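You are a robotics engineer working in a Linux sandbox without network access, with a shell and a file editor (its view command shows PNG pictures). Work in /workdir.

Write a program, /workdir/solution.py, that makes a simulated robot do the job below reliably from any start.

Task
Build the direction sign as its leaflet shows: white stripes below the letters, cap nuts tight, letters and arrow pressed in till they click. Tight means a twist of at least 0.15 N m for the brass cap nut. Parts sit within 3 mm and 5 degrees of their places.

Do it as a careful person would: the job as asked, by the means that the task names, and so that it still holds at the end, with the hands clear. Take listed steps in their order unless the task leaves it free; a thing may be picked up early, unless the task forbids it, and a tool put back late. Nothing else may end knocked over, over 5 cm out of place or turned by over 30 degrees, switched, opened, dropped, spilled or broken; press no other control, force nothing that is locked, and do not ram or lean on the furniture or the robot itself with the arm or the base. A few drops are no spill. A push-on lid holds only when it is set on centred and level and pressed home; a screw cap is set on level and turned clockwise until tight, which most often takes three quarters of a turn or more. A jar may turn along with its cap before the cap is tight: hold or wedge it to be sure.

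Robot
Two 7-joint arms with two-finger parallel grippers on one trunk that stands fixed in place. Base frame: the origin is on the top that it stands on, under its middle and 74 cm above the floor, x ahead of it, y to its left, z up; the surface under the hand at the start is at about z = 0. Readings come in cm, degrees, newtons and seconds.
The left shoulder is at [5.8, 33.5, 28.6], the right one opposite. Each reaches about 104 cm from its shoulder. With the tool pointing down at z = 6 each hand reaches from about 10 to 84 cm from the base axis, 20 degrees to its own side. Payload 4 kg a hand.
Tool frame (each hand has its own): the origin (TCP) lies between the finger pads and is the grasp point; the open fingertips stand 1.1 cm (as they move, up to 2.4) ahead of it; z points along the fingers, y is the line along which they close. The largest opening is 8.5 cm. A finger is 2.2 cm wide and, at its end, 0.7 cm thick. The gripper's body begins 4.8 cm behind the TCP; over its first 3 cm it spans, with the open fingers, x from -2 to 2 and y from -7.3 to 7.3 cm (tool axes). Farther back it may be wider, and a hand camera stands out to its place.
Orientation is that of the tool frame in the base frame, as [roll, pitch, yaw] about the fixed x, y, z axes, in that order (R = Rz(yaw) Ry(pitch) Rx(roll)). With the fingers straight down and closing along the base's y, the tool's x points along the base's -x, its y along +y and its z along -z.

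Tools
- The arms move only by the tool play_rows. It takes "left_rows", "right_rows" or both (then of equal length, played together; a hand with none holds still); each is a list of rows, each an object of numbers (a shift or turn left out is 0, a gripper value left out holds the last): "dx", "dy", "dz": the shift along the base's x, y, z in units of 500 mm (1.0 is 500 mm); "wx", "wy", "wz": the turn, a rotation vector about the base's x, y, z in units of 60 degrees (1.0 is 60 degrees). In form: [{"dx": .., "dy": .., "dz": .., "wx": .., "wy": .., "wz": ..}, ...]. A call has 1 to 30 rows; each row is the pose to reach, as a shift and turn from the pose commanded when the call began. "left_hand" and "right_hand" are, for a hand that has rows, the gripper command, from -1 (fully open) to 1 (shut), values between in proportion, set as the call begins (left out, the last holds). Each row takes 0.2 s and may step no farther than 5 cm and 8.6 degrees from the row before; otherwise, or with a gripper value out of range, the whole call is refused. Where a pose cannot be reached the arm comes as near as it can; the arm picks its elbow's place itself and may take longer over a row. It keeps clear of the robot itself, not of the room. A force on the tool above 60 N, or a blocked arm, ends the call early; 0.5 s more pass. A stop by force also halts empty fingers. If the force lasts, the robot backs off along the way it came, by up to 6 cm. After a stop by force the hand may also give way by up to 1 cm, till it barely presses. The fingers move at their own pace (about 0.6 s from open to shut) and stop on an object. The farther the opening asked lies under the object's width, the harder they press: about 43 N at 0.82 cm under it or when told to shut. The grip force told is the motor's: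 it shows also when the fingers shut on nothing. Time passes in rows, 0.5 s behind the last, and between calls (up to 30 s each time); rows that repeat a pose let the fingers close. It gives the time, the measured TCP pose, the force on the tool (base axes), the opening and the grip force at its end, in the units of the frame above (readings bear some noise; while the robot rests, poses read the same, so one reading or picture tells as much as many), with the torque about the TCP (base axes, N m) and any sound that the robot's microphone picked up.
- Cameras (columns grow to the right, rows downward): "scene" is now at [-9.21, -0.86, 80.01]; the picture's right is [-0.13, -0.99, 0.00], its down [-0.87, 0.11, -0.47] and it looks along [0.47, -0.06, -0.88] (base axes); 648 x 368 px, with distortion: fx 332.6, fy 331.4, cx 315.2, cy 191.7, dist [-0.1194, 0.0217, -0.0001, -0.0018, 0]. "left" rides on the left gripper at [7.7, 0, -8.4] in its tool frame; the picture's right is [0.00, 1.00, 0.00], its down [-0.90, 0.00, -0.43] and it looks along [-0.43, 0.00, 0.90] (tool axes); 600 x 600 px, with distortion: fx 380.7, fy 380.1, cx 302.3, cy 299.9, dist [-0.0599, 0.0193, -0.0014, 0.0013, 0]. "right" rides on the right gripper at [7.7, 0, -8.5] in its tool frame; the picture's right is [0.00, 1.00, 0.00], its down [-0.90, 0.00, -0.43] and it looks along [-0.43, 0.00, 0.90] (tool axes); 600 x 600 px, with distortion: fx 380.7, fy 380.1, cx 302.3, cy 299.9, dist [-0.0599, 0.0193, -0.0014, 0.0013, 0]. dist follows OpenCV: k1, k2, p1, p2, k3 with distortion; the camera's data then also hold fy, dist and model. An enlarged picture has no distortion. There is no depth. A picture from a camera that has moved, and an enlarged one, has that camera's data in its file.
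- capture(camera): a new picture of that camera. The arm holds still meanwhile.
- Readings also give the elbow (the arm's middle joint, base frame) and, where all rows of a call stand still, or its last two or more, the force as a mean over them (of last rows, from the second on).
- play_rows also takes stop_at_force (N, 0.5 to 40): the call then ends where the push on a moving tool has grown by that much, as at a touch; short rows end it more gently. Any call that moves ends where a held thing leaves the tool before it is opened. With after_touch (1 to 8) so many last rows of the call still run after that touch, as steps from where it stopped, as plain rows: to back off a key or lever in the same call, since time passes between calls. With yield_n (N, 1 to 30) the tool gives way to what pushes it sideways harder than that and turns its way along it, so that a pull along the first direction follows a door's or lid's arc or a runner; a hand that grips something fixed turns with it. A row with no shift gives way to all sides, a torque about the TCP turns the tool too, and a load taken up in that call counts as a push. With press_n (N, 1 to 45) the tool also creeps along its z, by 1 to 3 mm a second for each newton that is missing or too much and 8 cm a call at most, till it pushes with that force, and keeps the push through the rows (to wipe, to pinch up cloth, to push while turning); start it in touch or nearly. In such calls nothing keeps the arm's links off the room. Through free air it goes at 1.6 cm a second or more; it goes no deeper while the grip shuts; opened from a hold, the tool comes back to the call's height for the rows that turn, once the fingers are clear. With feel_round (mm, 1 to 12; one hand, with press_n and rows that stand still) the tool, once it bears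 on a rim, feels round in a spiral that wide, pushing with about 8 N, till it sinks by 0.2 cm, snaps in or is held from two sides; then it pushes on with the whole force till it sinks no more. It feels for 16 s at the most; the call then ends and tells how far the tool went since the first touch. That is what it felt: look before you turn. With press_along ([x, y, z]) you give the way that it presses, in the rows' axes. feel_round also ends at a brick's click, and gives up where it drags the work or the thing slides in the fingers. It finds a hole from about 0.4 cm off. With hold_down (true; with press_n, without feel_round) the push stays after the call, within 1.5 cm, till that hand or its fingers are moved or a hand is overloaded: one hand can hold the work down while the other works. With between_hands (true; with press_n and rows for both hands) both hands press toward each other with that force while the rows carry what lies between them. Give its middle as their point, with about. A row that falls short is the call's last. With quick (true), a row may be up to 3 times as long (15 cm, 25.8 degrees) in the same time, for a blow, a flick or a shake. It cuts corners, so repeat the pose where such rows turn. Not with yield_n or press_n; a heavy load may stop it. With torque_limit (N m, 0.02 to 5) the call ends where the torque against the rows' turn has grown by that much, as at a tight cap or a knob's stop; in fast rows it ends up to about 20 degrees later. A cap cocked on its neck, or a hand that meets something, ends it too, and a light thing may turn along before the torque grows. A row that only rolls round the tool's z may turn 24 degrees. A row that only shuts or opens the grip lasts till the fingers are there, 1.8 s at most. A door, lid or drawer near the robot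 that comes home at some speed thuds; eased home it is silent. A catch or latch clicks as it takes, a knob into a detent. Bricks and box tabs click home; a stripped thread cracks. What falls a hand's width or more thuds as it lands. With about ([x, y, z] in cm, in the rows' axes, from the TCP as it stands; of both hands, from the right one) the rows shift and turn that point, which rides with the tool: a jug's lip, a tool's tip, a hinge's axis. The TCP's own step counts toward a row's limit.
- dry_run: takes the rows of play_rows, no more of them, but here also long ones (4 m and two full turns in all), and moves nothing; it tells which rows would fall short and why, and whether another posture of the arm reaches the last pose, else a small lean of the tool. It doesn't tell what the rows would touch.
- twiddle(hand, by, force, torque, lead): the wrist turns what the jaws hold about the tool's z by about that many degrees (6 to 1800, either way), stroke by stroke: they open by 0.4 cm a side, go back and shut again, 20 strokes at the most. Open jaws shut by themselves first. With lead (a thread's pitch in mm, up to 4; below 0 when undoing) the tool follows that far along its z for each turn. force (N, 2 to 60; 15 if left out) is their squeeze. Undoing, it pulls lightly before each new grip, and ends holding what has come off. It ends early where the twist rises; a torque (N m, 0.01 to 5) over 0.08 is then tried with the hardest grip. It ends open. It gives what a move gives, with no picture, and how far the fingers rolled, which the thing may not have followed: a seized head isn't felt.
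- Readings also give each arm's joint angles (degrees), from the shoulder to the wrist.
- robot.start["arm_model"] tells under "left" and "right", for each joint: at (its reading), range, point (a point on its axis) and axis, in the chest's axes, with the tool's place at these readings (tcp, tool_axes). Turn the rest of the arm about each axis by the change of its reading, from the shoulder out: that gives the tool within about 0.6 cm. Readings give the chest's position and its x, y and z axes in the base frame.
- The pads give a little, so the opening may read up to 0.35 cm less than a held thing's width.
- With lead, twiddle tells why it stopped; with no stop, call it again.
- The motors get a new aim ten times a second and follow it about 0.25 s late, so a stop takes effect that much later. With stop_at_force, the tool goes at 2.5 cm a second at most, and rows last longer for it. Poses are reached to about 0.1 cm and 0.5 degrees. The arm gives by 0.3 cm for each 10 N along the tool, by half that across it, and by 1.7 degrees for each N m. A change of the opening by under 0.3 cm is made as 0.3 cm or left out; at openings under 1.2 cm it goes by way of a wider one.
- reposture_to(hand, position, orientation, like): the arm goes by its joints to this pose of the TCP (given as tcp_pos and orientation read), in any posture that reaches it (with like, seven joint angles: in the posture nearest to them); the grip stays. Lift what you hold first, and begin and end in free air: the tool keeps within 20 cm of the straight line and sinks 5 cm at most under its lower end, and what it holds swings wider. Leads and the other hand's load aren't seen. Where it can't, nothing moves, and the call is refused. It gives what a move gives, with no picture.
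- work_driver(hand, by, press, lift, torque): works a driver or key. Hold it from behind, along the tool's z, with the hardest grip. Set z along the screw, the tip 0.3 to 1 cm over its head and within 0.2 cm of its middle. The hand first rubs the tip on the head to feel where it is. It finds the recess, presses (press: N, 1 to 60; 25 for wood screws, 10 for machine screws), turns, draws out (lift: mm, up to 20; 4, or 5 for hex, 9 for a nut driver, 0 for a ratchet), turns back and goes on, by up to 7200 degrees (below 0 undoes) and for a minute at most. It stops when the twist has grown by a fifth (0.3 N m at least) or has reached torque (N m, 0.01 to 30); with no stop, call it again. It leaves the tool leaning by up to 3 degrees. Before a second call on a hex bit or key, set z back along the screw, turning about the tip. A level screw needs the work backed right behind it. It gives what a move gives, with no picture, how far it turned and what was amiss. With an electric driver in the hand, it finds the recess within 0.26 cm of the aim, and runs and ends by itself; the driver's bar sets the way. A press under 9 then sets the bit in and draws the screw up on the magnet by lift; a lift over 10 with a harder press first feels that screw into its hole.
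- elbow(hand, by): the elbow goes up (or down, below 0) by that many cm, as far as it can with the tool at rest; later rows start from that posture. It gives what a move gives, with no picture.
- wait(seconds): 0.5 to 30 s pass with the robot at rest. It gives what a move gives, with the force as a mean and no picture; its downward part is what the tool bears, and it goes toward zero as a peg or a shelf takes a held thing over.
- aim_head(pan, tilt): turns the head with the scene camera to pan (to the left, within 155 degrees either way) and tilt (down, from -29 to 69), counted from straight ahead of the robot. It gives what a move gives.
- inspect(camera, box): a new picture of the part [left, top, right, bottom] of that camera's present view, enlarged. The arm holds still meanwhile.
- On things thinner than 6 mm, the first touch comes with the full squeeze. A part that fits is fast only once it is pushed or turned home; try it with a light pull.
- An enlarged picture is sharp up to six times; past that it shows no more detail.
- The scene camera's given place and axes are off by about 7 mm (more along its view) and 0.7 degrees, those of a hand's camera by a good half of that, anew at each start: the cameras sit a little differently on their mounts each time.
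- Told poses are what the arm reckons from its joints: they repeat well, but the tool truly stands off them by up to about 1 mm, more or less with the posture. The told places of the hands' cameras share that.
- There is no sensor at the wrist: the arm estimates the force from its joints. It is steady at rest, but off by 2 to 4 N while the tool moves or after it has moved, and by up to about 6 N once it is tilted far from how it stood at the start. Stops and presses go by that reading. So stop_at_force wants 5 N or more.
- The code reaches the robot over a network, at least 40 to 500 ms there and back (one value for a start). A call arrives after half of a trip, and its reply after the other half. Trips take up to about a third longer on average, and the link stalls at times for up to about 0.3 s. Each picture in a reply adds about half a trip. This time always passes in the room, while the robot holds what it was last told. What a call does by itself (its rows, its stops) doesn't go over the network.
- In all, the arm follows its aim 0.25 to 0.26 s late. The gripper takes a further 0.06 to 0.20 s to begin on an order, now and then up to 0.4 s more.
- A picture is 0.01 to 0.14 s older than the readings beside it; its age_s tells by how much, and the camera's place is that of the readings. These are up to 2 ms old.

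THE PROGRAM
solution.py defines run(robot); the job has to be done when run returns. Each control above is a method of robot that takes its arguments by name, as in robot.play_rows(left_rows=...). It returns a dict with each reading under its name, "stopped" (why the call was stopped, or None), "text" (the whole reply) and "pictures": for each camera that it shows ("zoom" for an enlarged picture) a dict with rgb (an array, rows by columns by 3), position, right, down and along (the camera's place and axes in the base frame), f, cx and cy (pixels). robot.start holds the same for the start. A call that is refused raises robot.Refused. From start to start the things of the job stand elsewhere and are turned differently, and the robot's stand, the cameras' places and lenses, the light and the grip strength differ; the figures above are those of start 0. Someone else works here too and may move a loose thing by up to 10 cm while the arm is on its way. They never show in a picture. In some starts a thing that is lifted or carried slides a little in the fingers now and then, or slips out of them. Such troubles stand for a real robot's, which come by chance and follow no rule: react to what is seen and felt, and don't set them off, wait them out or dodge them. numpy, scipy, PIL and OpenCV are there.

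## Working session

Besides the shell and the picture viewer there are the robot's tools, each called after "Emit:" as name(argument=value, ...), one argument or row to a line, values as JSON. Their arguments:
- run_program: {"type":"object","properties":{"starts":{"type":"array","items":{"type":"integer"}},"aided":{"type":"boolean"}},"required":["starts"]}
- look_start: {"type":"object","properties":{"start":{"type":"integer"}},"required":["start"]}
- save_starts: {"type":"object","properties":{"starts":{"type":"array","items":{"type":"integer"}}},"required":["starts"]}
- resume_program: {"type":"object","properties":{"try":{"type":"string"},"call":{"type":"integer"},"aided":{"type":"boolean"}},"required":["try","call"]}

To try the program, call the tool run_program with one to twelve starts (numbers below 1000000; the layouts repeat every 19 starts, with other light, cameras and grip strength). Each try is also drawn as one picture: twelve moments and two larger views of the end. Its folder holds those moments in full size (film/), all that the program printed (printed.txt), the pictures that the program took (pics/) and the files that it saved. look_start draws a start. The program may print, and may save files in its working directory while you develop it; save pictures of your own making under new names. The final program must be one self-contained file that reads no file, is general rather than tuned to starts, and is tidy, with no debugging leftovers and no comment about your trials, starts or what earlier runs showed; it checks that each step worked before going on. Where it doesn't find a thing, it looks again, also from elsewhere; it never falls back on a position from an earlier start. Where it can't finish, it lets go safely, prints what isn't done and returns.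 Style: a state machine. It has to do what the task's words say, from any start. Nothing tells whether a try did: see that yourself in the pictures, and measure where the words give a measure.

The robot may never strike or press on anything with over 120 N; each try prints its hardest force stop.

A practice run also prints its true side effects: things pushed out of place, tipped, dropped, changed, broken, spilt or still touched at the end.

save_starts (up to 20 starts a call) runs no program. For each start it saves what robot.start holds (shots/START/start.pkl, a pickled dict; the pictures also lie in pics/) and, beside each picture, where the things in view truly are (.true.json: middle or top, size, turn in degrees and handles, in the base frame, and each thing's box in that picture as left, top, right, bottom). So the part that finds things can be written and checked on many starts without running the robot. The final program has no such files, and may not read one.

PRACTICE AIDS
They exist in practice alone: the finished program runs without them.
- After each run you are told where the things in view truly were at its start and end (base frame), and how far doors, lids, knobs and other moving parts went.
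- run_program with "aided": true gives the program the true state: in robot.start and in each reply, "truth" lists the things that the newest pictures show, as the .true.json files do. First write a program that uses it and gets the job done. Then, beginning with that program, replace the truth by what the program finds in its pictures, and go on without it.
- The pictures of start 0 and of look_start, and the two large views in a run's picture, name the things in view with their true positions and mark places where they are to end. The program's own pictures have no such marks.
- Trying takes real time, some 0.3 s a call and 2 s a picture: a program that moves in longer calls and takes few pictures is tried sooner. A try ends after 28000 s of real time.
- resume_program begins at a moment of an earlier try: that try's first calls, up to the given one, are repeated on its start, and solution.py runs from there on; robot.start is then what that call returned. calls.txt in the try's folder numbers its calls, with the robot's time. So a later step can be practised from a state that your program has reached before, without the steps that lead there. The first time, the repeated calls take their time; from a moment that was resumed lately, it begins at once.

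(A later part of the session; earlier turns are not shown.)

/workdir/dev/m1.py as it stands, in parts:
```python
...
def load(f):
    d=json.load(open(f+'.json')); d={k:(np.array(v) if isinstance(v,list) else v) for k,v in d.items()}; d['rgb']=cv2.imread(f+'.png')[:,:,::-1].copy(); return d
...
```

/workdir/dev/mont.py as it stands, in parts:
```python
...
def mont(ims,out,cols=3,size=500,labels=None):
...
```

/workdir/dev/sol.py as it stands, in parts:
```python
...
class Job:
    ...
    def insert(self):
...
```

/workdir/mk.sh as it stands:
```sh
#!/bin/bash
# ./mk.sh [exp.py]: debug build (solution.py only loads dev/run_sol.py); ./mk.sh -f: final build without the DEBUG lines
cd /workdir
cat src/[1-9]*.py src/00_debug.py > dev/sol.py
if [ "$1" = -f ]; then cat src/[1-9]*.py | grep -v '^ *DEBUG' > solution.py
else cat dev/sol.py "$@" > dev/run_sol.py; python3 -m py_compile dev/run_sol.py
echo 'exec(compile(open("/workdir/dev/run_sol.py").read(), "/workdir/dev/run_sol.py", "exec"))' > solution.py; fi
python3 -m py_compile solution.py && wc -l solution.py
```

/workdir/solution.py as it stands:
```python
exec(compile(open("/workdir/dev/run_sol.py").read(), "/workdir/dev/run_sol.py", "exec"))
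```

View /workdir/start0/pics/000_scene.png

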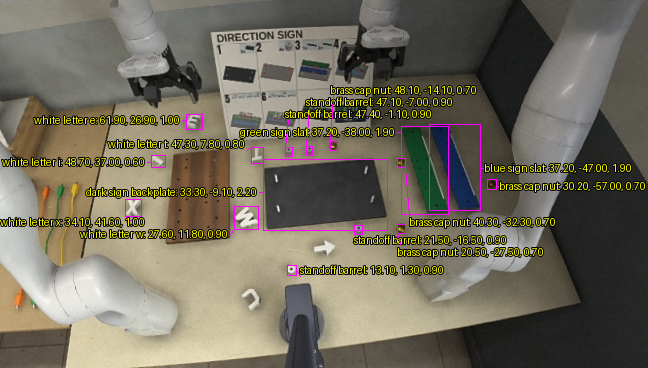

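```bash
cd /workdir && ls runs/028_start81 | grep -v '^d[0-9]' | grep -v '^s[0-9]' | head; ls runs/028_start81 | grep '^d[0-9]' | head -30; ls runs/028_start81/pics | head -8;  ls runs/028_start81/pics | wc -l
```

```text
calls.txt
film
film.png
log.txt
pics
printed.txt
replies.pkl
solution.py
d0099_refine.jpg
d0106_hand.jpg
d0107_plate.jpg
d0110_hand.jpg
d0111_plate.jpg
d0111_seat.jpg
d0119_seated.jpg
d0127_refine.jpg
d0134_hand.jpg
d0135_plate.jpg
d0138_hand.jpg
d0139_plate.jpg
d0139_seat.jpg
d0148_seated.jpg
d0154_refine.jpg
d0161_hand.jpg
d0162_plate.jpg
d0165_hand.jpg
d0166_plate.jpg
d0166_seat.jpg
d0171_seated.jpg
d0178_refine.jpg
d0186_hand.jpg
d0187_plate.jpg
d0190_hand.jpg
d0191_plate.jpg
d0191_seat.jpg
d0196_seated.jpg
d0204_refine.jpg
d0212_hand.jpg
000_left.json
000_left.png
000_right.json
000_right.png
000_scene.json
000_scene.png
004_left.json
004_left.png
374
```

View /workdir/runs/028_start81/film.png

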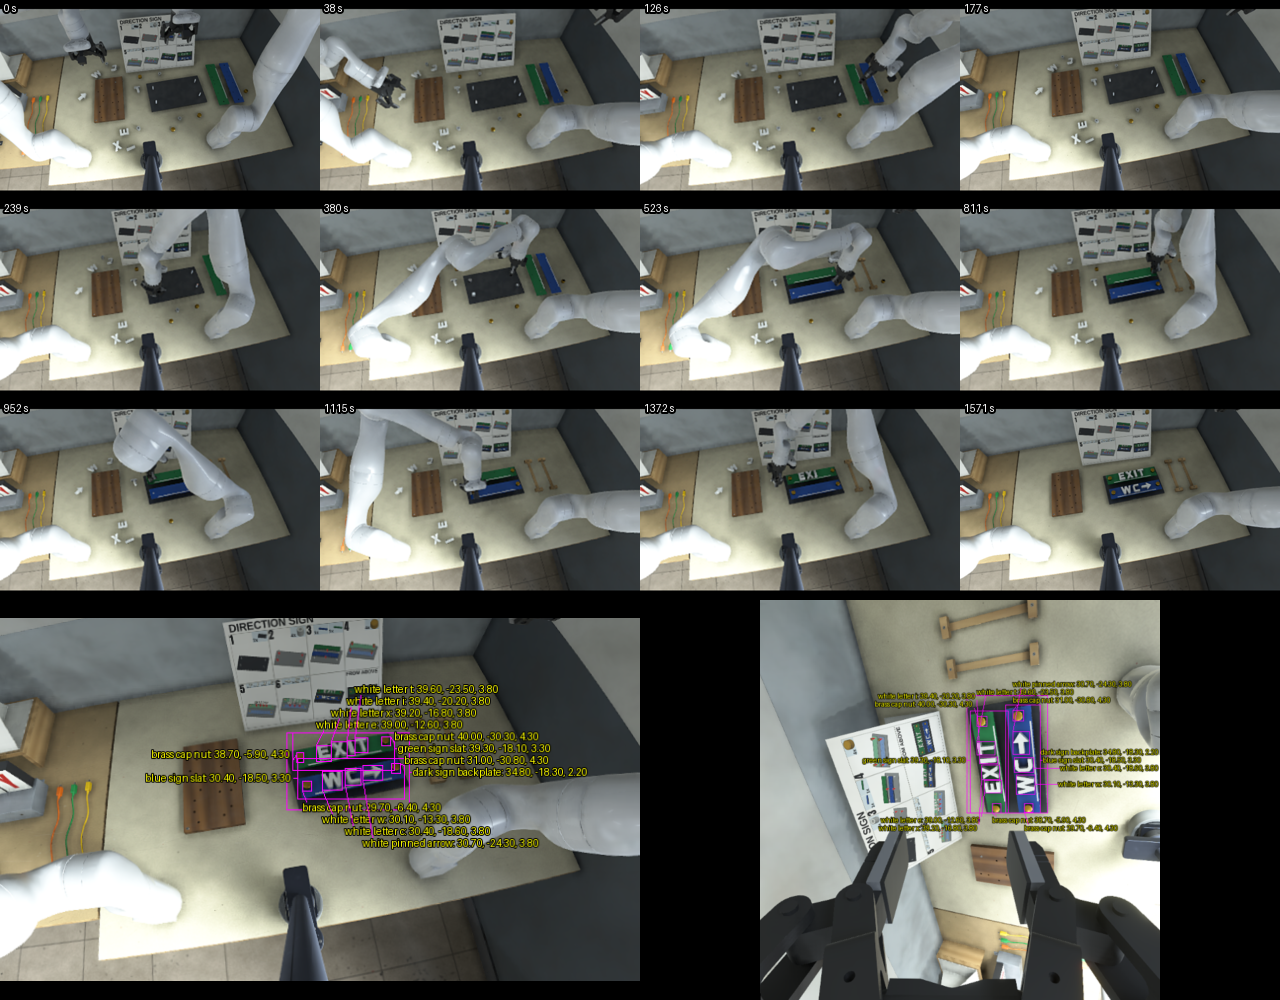

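```bash
cd /workdir && head -60 runs/028_start81/calls.txt | cut -c1-140; ls runs/028_start81/pics | grep png | head -40 | tr '\n' ' '
```

```text
1 3.3 s reposture_to
2 5.0 s play_rows
3 5.3 s capture
4 7.1 s play_rows
5 7.3 s capture
6 14.3 s play_rows
7 18.0 s play_rows
8 19.1 s play_rows
9 19.4 s capture
10 26.3 s play_rows
11 28.8 s play_rows
12 29.9 s play_rows
13 30.1 s capture
14 31.9 s play_rows
15 33.1 s play_rows
16 33.3 s capture
17 36.1 s play_rows
18 36.4 s capture
19 38.2 s play_rows
20 38.5 s capture
21 41.9 s play_rows
22 43.0 s play_rows
23 43.2 s capture
24 60.3 s reposture_to
25 61.4 s play_rows
26 61.6 s capture
27 64.3 s play_rows
28 65.4 s play_rows
29 65.6 s capture
30 68.0 s play_rows
31 69.9 s play_rows
32 70.1 s capture
33 72.4 s play_rows
34 73.5 s play_rows
35 73.8 s capture
36 75.6 s play_rows
37 75.8 s capture
38 80.9 s reposture_to
39 96.5 s reposture_to
40 97.6 s play_rows
41 97.8 s capture
42 99.7 s play_rows
43 99.9 s capture
44 106.8 s play_rows
45 110.9 s play_rows
46 112.0 s play_rows
47 112.2 s capture
48 119.3 s play_rows
49 121.7 s play_rows
50 122.8 s play_rows
51 123.0 s capture
52 124.7 s play_rows
53 125.8 s play_rows
54 126.0 s capture
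55 128.9 s play_rows
56 129.1 s capture
57 130.9 s play_rows
58 131.2 s capture
59 135.2 s play_rows
60 137.1 s play_rows
000_left.png 000_right.png 000_scene.png 004_left.png 006_left.png 011_left.png 017_left.png 021_left.png 023_left.png 026_left.png 029_left.png 033_left.png 037_left.png 040_left.png 044_left.png 046_left.png 052_right.png 054_right.png 059_right.png 064_right.png 068_right.png 070_right.png 072_right.png 076_right.png 080_right.png 083_right.png 087_right.png 090_right.png 092_right.png 096_scene.png 097_scene.png 098_scene.png 099_scene.png 100_zoom.png 101_zoom.png 102_zoom.png 103_zoom.png 104_zoom.png 105_zoom.png 106_zoom.png 
```

```bash
cd /workdir && python3 - <<'E'
import cv2,sys
sys.path.insert(0,'dev'); from mont import mont
fs=['040_left','044_left','046_left','080_right','083_right','087_right','090_right','092_right','076_right']
ims=[cv2.imread(f'runs/028_start81/pics/{f}.png')[:,:,::-1] for f in fs]
mont(ims,'view/a.png',cols=3,size=500,labels=fs)
E
```

```text
(no output)
```

View /workdir/view/a.png

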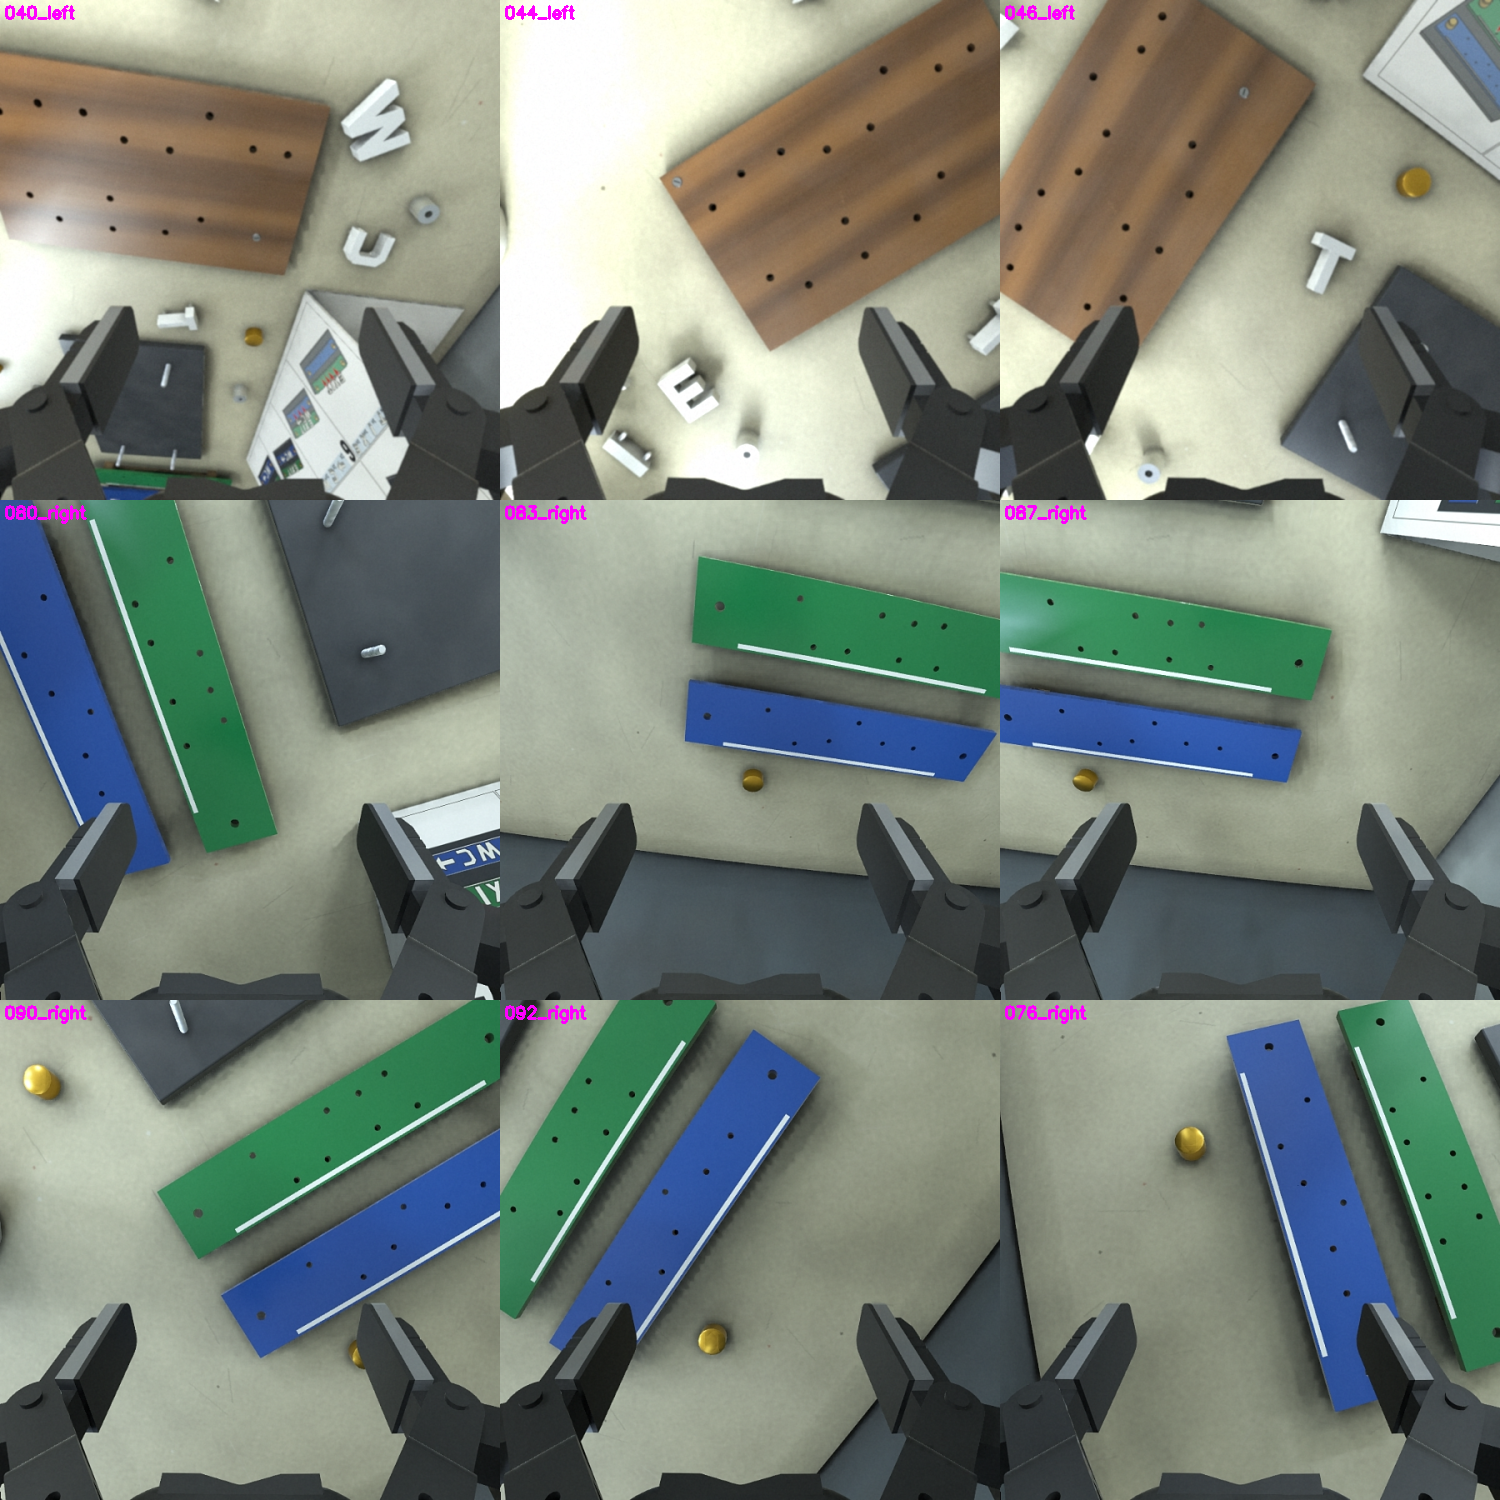

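```bash
cd /workdir && python3 - <<'E'
import cv2,sys,glob,json,numpy as np
sys.path.insert(0,'dev'); from mont import mont
fs=sorted(glob.glob('runs/028_start81/pics/1[0-3]*_zoom.png'))
keep=[]
for f in fs:
    d=json.load(open(f[:-3]+'json')); im=cv2.imread(f)
    p=np.array([34.9,-18.4,1.2])-d['position']
    u=d['cx']+d['f']*(p@d['right'])/(p@d['along']); v=d['cy']+d['f']*(p@d['down'])/(p@d['along'])
    h,w=im.shape[:2]
    if -0.5*w<u<1.5*w and -0.4*h<v<1.4*h: keep.append(f)
print(len(fs),keep)
keep=keep[:6]
mont([np.clip(cv2.imread(f)[:,:,::-1]*1.5,0,255).astype('uint8') for f in keep],'view/a.png',cols=3,size=500,labels=[f[-12:] for f in keep])
E
```

```text
16 ['runs/028_start81/pics/100_zoom.png', 'runs/028_start81/pics/101_zoom.png', 'runs/028_start81/pics/102_zoom.png', 'runs/028_start81/pics/104_zoom.png', 'runs/028_start81/pics/105_zoom.png', 'runs/028_start81/pics/106_zoom.png', 'runs/028_start81/pics/108_zoom.png', 'runs/028_start81/pics/109_zoom.png', 'runs/028_start81/pics/110_zoom.png']
```

View /workdir/view/a.png

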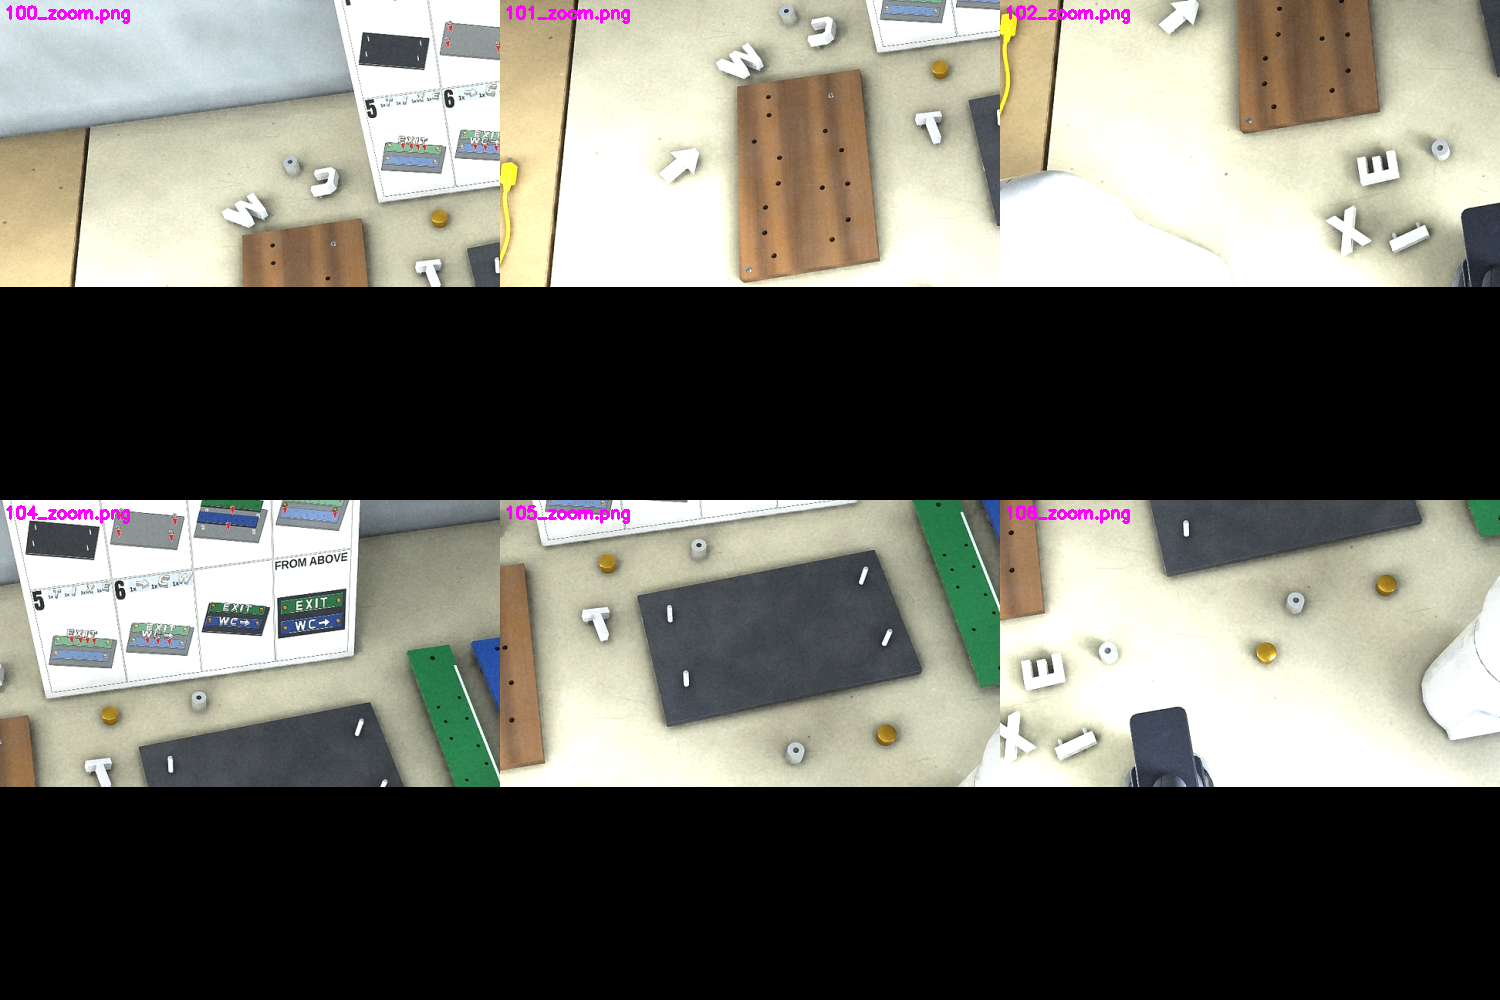

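```bash
cd /workdir && ./mk.sh -f && grep -n -i -E 'debug|truth|open\(|pickle|imwrite|np\.save|np\.load|start [0-9]|run 0|layout|trial|TODO|import ' solution.py | cut -c1-170; python3 -m pyflakes solution.py 2>&1 | head; awk 'length>150' solution.py | wc -l; wc -c solution.py
```

```text
2963 solution.py
1:import contextlib
2:import copy
3:import functools
4:import itertools
5:import math
7:import cv2
8:import numpy as np
9:from scipy.ndimage import map_coordinates
10:from scipy.optimize import least_squares
11:from scipy.spatial import ConvexHull, cKDTree
12:from scipy.spatial.transform import Rotation
python3.13: No module named pyflakes
4
160044 solution.py
```

```bash
cd /workdir && grep -v '^ *DEBUG' src/80_job.py | sed -n 1,290p
```

```text
# ---------------------------------------------------------------- the job

ROLL_STEP, PRESS_FORCE, PLATE_PULL = 22.5, 45, 4.7
NUT_GRIP = 0.3 + finger_reach(NUT_WIDTH)       # the TCP's height over a nut's seat while it is turned
MOST_TROUBLES, SPARE_TRIES = 30, 8


def load_spheres(shape, held):
    """Spheres round a held part, in the tool frame."""
    if shape.radius < 4:
        return np.array([(*apply(held, shape.middle), shape.radius)])
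    return np.array([(*apply(held, (x, y, 0.3)), 2.0) for x in np.linspace(-12.6, 12.6, 10) for y in (-1.5, 1.5)])


class Job:
    """A state machine: each state is a method that returns the next one, or raises Trouble."""

    def __init__(self, robot):
        self.body, self.bench = Body(robot), Bench()
        self.eyes = Eyes(self.body, self.bench)
        self.watcher = Watcher(self.eyes)
        self.hand = HANDS[0]
        self.turn = None            # the kind of part that is to be built in next
        self.ready = False
        self.troubles, self.last_trouble, self.surveyed_at = 0, None, 0
        self.tries = dict.fromkeys(ORDER, 0)
        self.faults, self.reviewed = [], set()
        self.begin(None)

    def begin(self, part):
        """Forgets all about the last part."""
        self.part = part
        self.transfer = self.first_view = self.axis = None
        self.seat = None            # where the part is going, relative to the plate
        self.held = None            # its pose in the tool frame while the fingers have it
        self.placed = False         # it has been let go at its seat
        self.fast = False           # it has been turned tight or pressed home
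        self.misses = self.efforts = self.to_turn = self.body.clicks = 0

    def run(self, state):
        while state:
            try:
                state = state()
            except Exception as trouble:
                self.last_trouble = str(trouble)
                self.troubles += 1
                if self.troubles > MOST_TROUBLES + 4:
                    break
                state = self.recover
        self.report()

    def report(self):
        faults = self.faults + [f"{len(self.bench.free_seats(kind))} {kind} not built in" for kind in self.bench.to_do()]
        print(f"Not done: {'; '.join(faults)}. The last trouble: {self.last_trouble}." if faults else "The sign is built.")

    def tool_for(self, height):
        """The tool pose at which the held part is so far above its goal."""
        return shift(z=height) @ self.transfer.goal @ inverse(self.held)

    def height(self):
        return (self.body.tool(self.hand) - self.tool_for(0))[2, 3]

    def planner(self, part=None):
        return Planner(self.body, self.bench, part or self.part, self.eyes.grid[self.eyes.unseen])

    def plan(self):
        """Works out how to take the part, or first one that is in its way; returns the state to go on with."""
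        kind, plate = self.part.kind, self.bench.plate.frame
        goals = [plate @ seat for seat in self.bench.free_seats(kind) if kind == self.turn]
        self.transfer, final = self.planner().plan(goals, kind == "nut", 0.57 * (kind == "I"))
        if self.transfer is None:
            neighbours = self.bench.neighbours(self.part)
            if any(part.worth < SURE for part in neighbours):
                self.bench.loose = [part for part in self.bench.loose if part not in neighbours or part.worth >= SURE]
                return self.plan()
            for part in neighbours if goals else ():
                if self.planner(part).plan([])[0]:
                    self.part = part
                    return self.plan()
            return self.sweep
        self.hand = self.transfer.hand
        self.seat = min(self.bench.free_seats(kind), key=lambda seat: distance(plate @ seat, self.transfer.goal)) if final else None
        return self.take

    # ---- finding and taking a part

    def set_up(self):
        self.eyes.set_up()
        self.ready = True
        return self.make_room

    def nut_postures(self, seat):
        """The ways in which a hand can stand round a nut in a seat and turn it, with their costs."""
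        ways = []
        for hand, yaw in itertools.product(HANDS, range(0, 360, 30)):
            tool = pointing_down(seat[:3, 3] + NUT_GRIP * UP, yaw)
            rolled = [tool @ spin(z=angle) for angle in range(0, FIRST_STROKE + 1, 27)]
            _, cost = self.body.reach(hand, [shift(z=HOVER) @ tool] + rolled, opening=NUT_WIDTH + FINGER_PLAY)
            ways += [(cost, hand, tool)] * math.isfinite(cost)
        return ways

    def make_room(self):
        """If the plate lies too close to the robot for all nuts to be turned, pulls it off a little by a stud."""
        body, plate = self.body, self.bench.plate

        def room(frame):
            return min(3, *(sum(way[0] < 3 for way in self.nut_postures(frame @ seat)) for seat in seats("nut")))

        before, options = room(plate.frame), []
        for stud in STUDS if before < 3 else ():
            moved = plate.frame @ shift(*PLATE_PULL * unit(stud))
            pushed = [part for part in self.bench.fixtures + self.bench.loose
                      if plate.shape.gap(apply(inverse(moved) @ part.frame, part.shape.edges[:, :3])).min() < 0.3]
            gain = room(moved) - before - sum(0.6 if part in self.bench.loose else 3 for part in pushed)
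            for hand, yaw in itertools.product(HANDS, range(0, 360, 45)) if gain > 0 else ():
                tool = pointing_down(apply(plate.frame, (*stud, STUD_TOP - 1.5 + finger_reach(0))), yaw)
                poses = [shift(z=HOVER) @ tool, tool, moved @ inverse(plate.frame) @ tool]
                options.append((body.reach(hand, poses, opening=3)[1] - 5 * gain, hand, poses))
        cost, hand, poses = min(options, key=lambda option: option[0], default=(math.inf, None, None))
        if math.isfinite(cost):
            self.hand = hand
            body.travel(hand, poses[0], poses[1:], 3)
            if body.line(hand, poses[1], step=0.5, stop_at_force=10) or abs(body.grip(hand, 0, 1) - 0.5) > 0.3:
                raise Trouble("the fingers missed the plate's stud")
            for _ in range(2):
                body.line(hand, shift(*(poses[2] - body.tool(hand))[:2, 3]) @ body.aims[hand], step=0.4, stop_at_force=30)
            body.grip(hand, 3)
            self.let_go()
            self.eyes.survey()
        return self.choose

    def choose(self):
        """Picks the next part in the leaflet's order. A letter that cannot be done is left out."""
        self.begin(None)
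        if self.troubles > MOST_TROUBLES:
            return self.finish
        tired = [kind for kind in self.bench.to_do() if self.tries[kind] > SPARE_TRIES + 2 * KIT.get(kind, 1)]
        kind = next((kind for kind in self.bench.to_do() if not (kind in LETTERS and kind in tired)), None)
        if kind is None or kind in tired:
            return self.review
        self.turn = kind
        self.tries[kind] += 1
        if self.troubles >= self.surveyed_at + 3:
            self.surveyed_at = self.troubles
            self.eyes.survey()
        parts = self.watcher.hunt(kind, self.hand)
        if not parts:
            self.tries[kind] += SPARE_TRIES
            raise Trouble(f"no {kind} was found")
        here = self.body.tool(self.hand)[:3, 3]
        self.begin(min(parts, key=lambda part: (part.failures, part.worth < SURE, np.linalg.norm(part.middle - here))))
        with contextlib.suppress(Trouble):
            self.plan()
        return self.look

    def look(self):
        """Finds the part anew from above and plans its way from where it really lies."""
        yaw = yaw_of(self.transfer.start @ self.transfer.grasp.tool if self.transfer else self.body.tool(self.hand))
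        self.part, self.first_view = self.watcher.find_again(self.part, self.hand, yaw)
        if self.part is None:
            return self.choose
        self.seat = self.bench.seat_of(self.part)
        if self.seat is not None:
            self.bench.loose.remove(self.part)
            self.placed = True
            return self.check
        return self.plan()

    def sweep(self):
        """Pushes a part that cannot be taken as it lies to where there is more room."""
        body, (self.hand, path) = self.body, self.planner().sweep()
        body.travel(self.hand, path[0], path[1:], 0)
        if body.line(self.hand, path[1], step=0.5, stop_at_force=12):
            raise Trouble("the fingers touched something")
        body.line(self.hand, path[-1], step=0.5, stop_at_force=15)
        self.part.frame = pose((body.tool(self.hand) - path[1])[:3, 3]) @ self.part.frame
        body.move(self.hand, pose(0.1 * (path[1] - path[-1])[:3, 3] + 0.4 * UP) @ body.tool(self.hand))
        self.let_go()
        return self.choose

    def take(self):
        body, hand, part, grasp = self.body, self.hand, self.part, self.transfer.grasp
        tool = self.transfer.start @ grasp.tool
        body.travel(hand, tool @ shift(z=-HOVER), [tool], grasp.width + FINGER_PLAY)
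        frame = self.watcher.refine(hand, part, self.transfer.start, self.first_view)
        if frame is None:
            raise Trouble(f"the {part.kind} is not where it was")
        change = twist_between(self.transfer.start, frame)
        part.frame = self.transfer.start = frame
        depth = grasp.pinch.depths(frame, grasp.angle, lambda points: self.bench.gap(points, part))[grasp.offset]
        if np.linalg.norm(change[:3]) > 0.6 or np.linalg.norm(change[3:]) > 5 or depth < grasp.depth - 0.16:
            self.misses += 1
            if self.misses > 3:
                raise Trouble(f"the pictures do not agree on how the {part.kind} lies")
            return self.plan()
        self.misses = 0
        grasp = self.transfer.grasp = Grasp(grasp.pinch, grasp.angle, grasp.offset, min(depth, grasp.depth), grasp.flipped)
        tool = frame @ grasp.tool
        body.move(hand, tool @ shift(z=-HOVER), tool @ shift(z=-2.2), step=2)
        if body.line(hand, tool, step=0.5, stop_at_force=10):
            raise Trouble("the fingers touched something")
        body.grip(hand, 0, 1)
        if not self.holding():
            raise Trouble(f"the fingers missed the {part.kind}")
        step = self.planner().way_out()
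        self.bench.loose.remove(part)
        self.hold(inverse(grasp.tool))
        if step is not None and step.any():
            body.line(hand, pose(step + 0.2 * unit(step) + 0.1 * UP) @ tool, step=0.3, stop_at_force=12)
        body.rise(hand)
        return self.put_down if self.seat is None else self.aim

    def hold(self, held):
        self.held = held
        self.body.arms[self.hand].load = np.zeros((0, 4)) if held is None else load_spheres(self.part.shape, held)

    def holding(self):
        return abs(self.body.opening(self.hand) - self.transfer.grasp.width + 0.1) < 0.4

    def keep_hold(self):
        if not self.holding():
            raise Trouble(f"the {self.part.kind} has left the fingers")

    def check_held(self):
        """Finds how the part lies in the fingers; returns the picture."""
        body, hand, part = self.body, self.hand, self.part
        picture = body.view_of(hand, apply(body.tool(hand) @ self.held, part.shape.middle), part.shape.radius + 1.5)
        held = self.watcher.in_hand(hand, part, self.held, picture) if self.holding() else None
        if held is None:
            raise Trouble(f"the {part.kind} is not in the fingers as it should be")
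        self.hold(held)
        return self.with_load(picture)

    def with_load(self, picture):
        picture.cover.append((self.part.shape, self.body.tool(self.hand) @ self.held))
        return picture

    def let_go(self):
        """Opens the fingers if they grip something, and backs off along them."""
        body, hand = self.body, self.hand
        if body.reading[hand + "_finger_force"] > 8 and body.opening(hand) > 0.1:
            body.grip(hand, body.opening(hand) + FINGER_PLAY, 2)
        self.hold(None)
        body.line(hand, body.tool(hand) @ shift(z=-HOVER), step=1.5)

    def set_down(self, tool):
        """Lowers the part to a tool pose, or till it touches, and leaves it there."""
        self.body.line(self.hand, tool, step=0.3, stop_at_force=8)
        self.part.frame = self.body.tool(self.hand) @ self.held
        self.bench.loose.append(self.part)
        self.let_go()
        return self.choose

    def put_down(self):
        """Puts the part on the table, from where it can be taken in a better way."""
        self.body.travel(self.hand, self.tool_for(3), [self.tool_for(0)])
        with contextlib.suppress(Trouble):
            self.check_held()
        self.keep_hold()
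        self.body.move(self.hand, self.tool_for(2))
        return self.set_down(self.tool_for(0))

    # ---- building it in

    def stations(self):
        """Poses near the goal from which the camera sees the sign past the held part: for a slat, one for each end."""
        body, hand, plate = self.body, self.hand, self.bench.plate.frame
        over = self.tool_for(entry_depth(self.part.kind))
        if self.part.kind not in ROW_ACROSS:
            return [shift(z=8 if body.reach(hand, [shift(z=8) @ over, over])[0] is not None else 3) @ over]
        sign, options = self.bench.whole_sign(), []
        for x, y in itertools.product((-14, -8, 0, 8, 14), (-10, 10)):
            tool = shift(z=10) @ over @ shift(x, y)
            posture, _ = body.reach(hand, [tool, over], TRAVEL_FLOOR)
            if posture is not None:
                view = body.foreseen(hand, tool, posture)
                points = sign.edges_seen_from(apply(inverse(plate), view.eye))[0]
                points = points[view.shows(apply(plate, points), [(self.part.shape, tool @ self.held)], 0.3)]
                options.append(([np.sum(np.linalg.norm(points - apply(self.seat, (along, 0, 0)), axis=1) < 4) * view.scale(
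                    apply(plate @ self.seat, (along, 0, 0))) for along in (-STUD_ALONG, STUD_ALONG)], tool))
        return [max(options, key=lambda option: option[0][end], default=(0, shift(z=3) @ over))[1] for end in (0, 1)]

    def aim(self):
        """Finds the held part and its seat in the same pictures."""
        body, hand, kind = self.body, self.hand, self.part.kind
        pictures = []
        for station in self.stations():
            body.travel(hand, station, [self.tool_for(entry_depth(kind) + 2), self.tool_for(0)])
            self.check_held()
```

```bash
cd /workdir && grep -v '^ *DEBUG' src/80_job.py | sed -n 291,560p
```

```text
            pictures.append(self.with_load(body.picture(hand)))
        if not self.watcher.locate_sign(pictures, (0.6, 0.4) + COARSE_TO_FINE):
            return self.follow_sign
        self.set_goal(self.bench.plate.frame @ self.seat)
        body.move(hand, self.tool_for(entry_depth(kind) + 2))
        body.rest(hand)
        close = self.check_held()
        pictures.append(self.with_load(body.picture(hand)))
        if not self.watcher.locate_sign(pictures, COARSE_TO_FINE[2:]):
            return self.follow_sign
        self.set_goal(self.watcher.locate_seat(kind, self.seat, [pictures[-1], close]))
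        return self.insert

    def set_goal(self, seat):
        """Of the ways in which the part fits its seat, it keeps the one that was planned."""
        self.transfer.goal = min(equivalents(self.part.kind, seat), key=lambda frame: np.linalg.norm(twist_between(frame, self.transfer.goal)[3:]))

    def follow_sign(self):
        """The sign is not where it was: finds it again from the head."""
        self.misses += 1
        self.eyes.find_plate()
        if self.misses > 2:
            raise Trouble("the sign does not look as it should")
        self.set_goal(self.bench.plate.frame @ self.seat)
        return self.aim

    def insert(self):
        body, hand, kind = self.body, self.hand, self.part.kind
        above = self.tool_for(entry_depth(kind) + 0.4)
        body.move(hand, above, step=1)
        body.trim(hand, above)
        body.line(hand, self.tool_for(release_height(kind)), step=0.2, stop_at_force=10)
        if not self.gone_in() and kind != "nut":
            self.feel()
        if self.gone_in():
            return self.start_thread if kind == "nut" else self.release
        self.misses += 1
        if self.misses > 3:
            raise Trouble(f"the {kind} does not go in")
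        return self.aim

    def gone_in(self):
        kind = self.part.kind
        self.keep_hold()
        return self.height() < (entry_depth(kind) + 0.15 if kind == "nut" else 1.5 if kind == "barrel" else release_height(kind) + 0.25)

    def feel(self):
        """Feels round for the holes with a light push, and goes on into them."""
        body, hand, kind = self.body, self.hand, self.part.kind
        body.play(hand, [body.aims[hand]] * 2, press_n=9, feel_round=3, press_along=[0, 0, -1])
        if release_height(kind) + 0.1 < self.height() < entry_depth(kind) - 0.2:
            body.line(hand, shift(z=release_height(kind) - self.height()) @ body.tool(hand), step=0.2, stop_at_force=10)

    def release(self):
        self.placed = True
        self.let_go()
        return self.check

    def check(self):
        """Looks whether the part is in its seat, and has it made fast if it still has to be."""
        kind, seat = self.part.kind, self.bench.plate.frame @ self.seat
        near = distance(self.body.tool(self.hand), seat) < 12
        height = self.watcher.seated(self.hand, kind, self.seat) if near else None
        if height is None:
            self.hand, _ = self.watcher.find_sign(self.hand)
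            seat = self.bench.plate.frame @ self.seat
            self.hand = self.watcher.view_from_above(seat[:3, 3], 20, self.hand, yaw_of(self.body.tool(self.hand)))
            height = self.watcher.seated(self.hand, kind, self.seat)
        if height is None:
            self.part.frame, self.placed = seat, False
            self.watcher.find_again(self.part, self.hand, yaw_of(self.body.tool(self.hand)))
            raise Trouble(f"the {kind} is not in its seat")
        if kind in LETTERS:
            self.fast = self.efforts > 0 and height < 0.1 and self.body.clicks > 0
        if (kind in LETTERS or kind == "nut") and not self.fast:
            self.efforts += 1
            if self.efforts <= 3:
                return self.press if kind in LETTERS else self.return_to_nut
            if not (kind in LETTERS and self.body.clicks):
                self.faults.append(f"the {kind} is in place but not fast")
        self.bench.built.append(Part(kind, self.seat))
        return self.choose

    # ---- nuts

    def start_thread(self):
        """Turns the nut on its stud with a light push, until it can be let go."""
        body, hand = self.body, self.hand
        tool = body.tool(hand)
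        about = pose(apply(tool, self.held[:3, 3]))
        self.placed = True
        self.hold(None)
        if body.line(hand, *(shift(z=-0.15) @ about @ spin(z=-angle) @ inverse(about) @ tool for angle in np.linspace(0, FIRST_STROKE, 18))):
            raise Trouble("the hand was stopped at the nut")
        self.axis, self.to_turn = about[:3, 3], 360 * NUT_TURNS - FIRST_STROKE
        return self.tighten

    def return_to_nut(self):
        """Brings a hand back round a nut that is on its stud."""
        body, ways = self.body, self.nut_postures(self.bench.plate.frame @ self.seat)
        if not ways:
            raise Trouble("no hand gets round the nut")
        _, self.hand, tool = min(ways, key=lambda way: way[0] + 4 * (self.efforts % 2 == (way[1] != self.hand)))
        body.travel(self.hand, shift(z=HOVER) @ tool, [tool], NUT_WIDTH + FINGER_PLAY)
        height = self.watcher.seated(self.hand, "nut", self.seat)
        self.axis = apply(self.bench.plate.frame, self.seat[:3, 3])
        if height is None or body.line(self.hand, self.at_nut(yaw_of(tool)), step=0.5, stop_at_force=10):
            raise Trouble("the fingers do not get round the nut")
        self.to_turn = 360 * max(height / NUT_PITCH, 1)
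        return self.tighten

    def at_nut(self, yaw):
        """The tool pose for turning the nut."""
        return pointing_down((*self.axis[:2], (self.bench.plate.frame @ self.seat)[2, 3] + NUT_GRIP), yaw)

    def roll_room(self, tool, way):
        """The angles through which the hand can roll from a pose where it stands, one for each row."""
        arm = self.body.arms[self.hand]
        posture, angles = self.body.posture(self.hand), []
        least = min(4, arm.limit_room(posture) - 0.5)
        closest = min(0.3, self.body.clearance(self.hand, posture, None, False)[0] - 0.1)
        for angle in way * ROLL_STEP * np.arange(1, 12):
            wrist = max(abs(posture[6]), 130)
            (posture,), (reached,) = arm.settle(posture, tool @ spin(z=angle))
            if (not reached or arm.limit_room(posture) < least or abs(posture[6]) > wrist
                    or self.body.clearance(self.hand, posture, None, False)[0] < closest):
                break
            angles.append(angle)
        return angles

    def roll(self, way, most=360):
        """Rolls the hand about the nut's axis, clockwise with the thread's lead or back; returns by how much."""
        body, hand = self.body, self.hand
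        tool = self.at_nut(yaw_of(body.aims[hand]))
        angles = self.roll_room(tool, way)[:math.ceil(most / ROLL_STEP)]
        rolled = [tool @ spin(z=angle) @ shift(z=max(angle, 0) / 360 * NUT_PITCH) for angle in angles]
        if body.play(hand, subdivide(body.aims[hand], [tool]) + rolled):
            raise Trouble("the hand was stopped at the nut")
        return len(angles) * ROLL_STEP

    def tighten(self):
        """Turns the nut with the hardest grip until a further full turn no longer lowers it."""
        body, hand = self.body, self.hand
        wanted, before = self.to_turn, math.inf
        body.grip(hand, NUT_WIDTH + FINGER_PLAY, 1)
        self.roll(-1)
        for _ in range(6):
            while wanted > 0:
                if abs(body.grip(hand, 0, 1) - NUT_WIDTH) > 0.4:
                    raise Trouble("the nut is not between the fingers")
                turned = self.roll(1, max(wanted, 2 * ROLL_STEP))
                if turned < 2 * ROLL_STEP:
                    raise Trouble("there is no room to turn the nut")
                wanted -= turned
                body.grip(hand, NUT_WIDTH + FINGER_PLAY, 1)
                self.roll(-1)
            height = self.watcher.seated(hand, "nut", self.seat)
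            if height is None:
                raise Trouble("the nut is not on its stud")
            if before - height < NUT_PITCH / 2 and height < 0.25:
                self.fast = True
                return self.release
            wanted, before = 360, height
        raise Trouble("the nut does not come tight")

    # ---- letters

    def press(self):
        """Presses a letter home with the shut fingertips, between its pins."""
        body, pins = self.body, np.array(LETTERS[self.part.kind][2])
        frame = self.bench.plate.frame @ self.seat
        top = apply(frame, (*pins.mean(axis=0), LETTER_THICKNESS)) + finger_reach(0) * UP
        line = heading(frame) + math.degrees(math.atan2(*(pins[1] - pins[0])[::-1]))
        solid = self.part.shape.prisms[0].across(pins.mean(axis=0)) < 0.1       # else the fingertips have to span the hollow
        yaws = [yaw_of(body.tool(self.hand))] * bool(solid) + [line, line + 180]
        options = []
        for hand, yaw in itertools.product(HANDS, yaws):
            tool = pointing_down(top, yaw)
            _, cost = body.reach(hand, [shift(z=2) @ tool, shift(z=-2) @ tool], opening=0)
            away = np.linalg.norm(twist_between(body.tool(hand), tool)[3:]) / 60 + 3 * (hand != self.hand)
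            options.append((cost + away, hand, tool))
        _, hand, tool = min(options, key=lambda option: option[0])
        self.hand = hand
        body.travel(hand, shift(z=2) @ tool, [tool], 0)
        body.trim(hand, shift(z=2) @ tool, 0.1)
        body.line(hand, tool, step=0.3, stop_at_force=8)
        if (body.tool(hand) - tool)[2, 3] > 0.6:
            raise Trouble("something lies over the letter")
        body.play(hand, [body.aims[hand]] * 12, press_n=PRESS_FORCE)
        if not body.clicks and self.efforts > 1:
            body.line(hand, shift(z=-0.22) @ body.aims[hand], step=0.05)
        body.move(hand, shift(z=1) @ tool, step=1)
        body.move(hand, shift(z=HOVER - 1) @ tool, opening=5)
        return self.check

    # ---- when a step has not worked, and the end

    def recover(self):
        """Gets the hand clear, and goes on from what is known."""
        body, hand, part = self.body, self.hand, self.part
        if self.held is not None:
            body.grip(hand, 0, 2)
            if self.holding():
                return self.put_back
            self.hold(None)
            part.frame = shift(*body.tool(hand)[:2, 3])
            self.placed = self.seat is not None and distance(part.frame, self.bench.plate.frame @ self.seat) < 6
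            body.rise(hand)
            if not self.placed:
                self.watcher.find_again(part, hand, yaw_of(body.tool(hand)))
        elif body.raised(hand, body.tool(hand))[2, 3] > body.tool(hand)[2, 3] + 0.1:
            self.let_go()
        if self.troubles > MOST_TROUBLES:
            return self.finish
        if part is not None:
            part.failures += 1
        return self.check if self.placed else self.choose if self.ready else self.set_up

    def put_back(self):
        """Returns the part to where it was taken from; if that has failed, sets it down on the spot."""
        self.efforts += 1
        self.part.failures += 1
        if self.efforts > 2:
            return self.set_down(shift(z=-apply(self.body.tool(self.hand) @ self.held, self.part.shape.corners)[:, 2].min()) @ self.body.tool(self.hand))
        tool = self.transfer.start @ self.transfer.grasp.tool
        self.body.travel(self.hand, self.body.raised(self.hand, tool), [tool])
        return self.set_down(tool)

    def review(self):
        """Looks over the whole sign; a nut or letter that does not show in its place is checked from close by."""
        if self.bench.built:
            self.hand, picture = self.watcher.find_sign(self.hand)
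            for part in self.bench.built:
                key = part.frame.tobytes()
                if part.kind in (*LETTERS, "nut") and key not in self.reviewed and not self.watcher.shows_built(picture, part):
                    self.reviewed.add(key)
                    self.bench.built.remove(part)
                    self.begin(part)
                    self.seat, self.placed, self.fast, self.efforts, self.body.clicks = part.frame, True, True, 1, 1
                    return self.check
        return self.finish

    def finish(self):
        for hand in HANDS:
            self.body.park(hand)
        return None


def run(robot):
    job = Job(robot)
    job.run(job.set_up)
```

```bash
cd /workdir && cp solution.py final_030.py && df -h /workdir | tail -1 && free -m | head -2
```

```text
/dev/vda        252G   24G   58G  30% /
               total        used        free      shared  buff/cache   available
Mem:            3984         414        3523          13         335        3570
```

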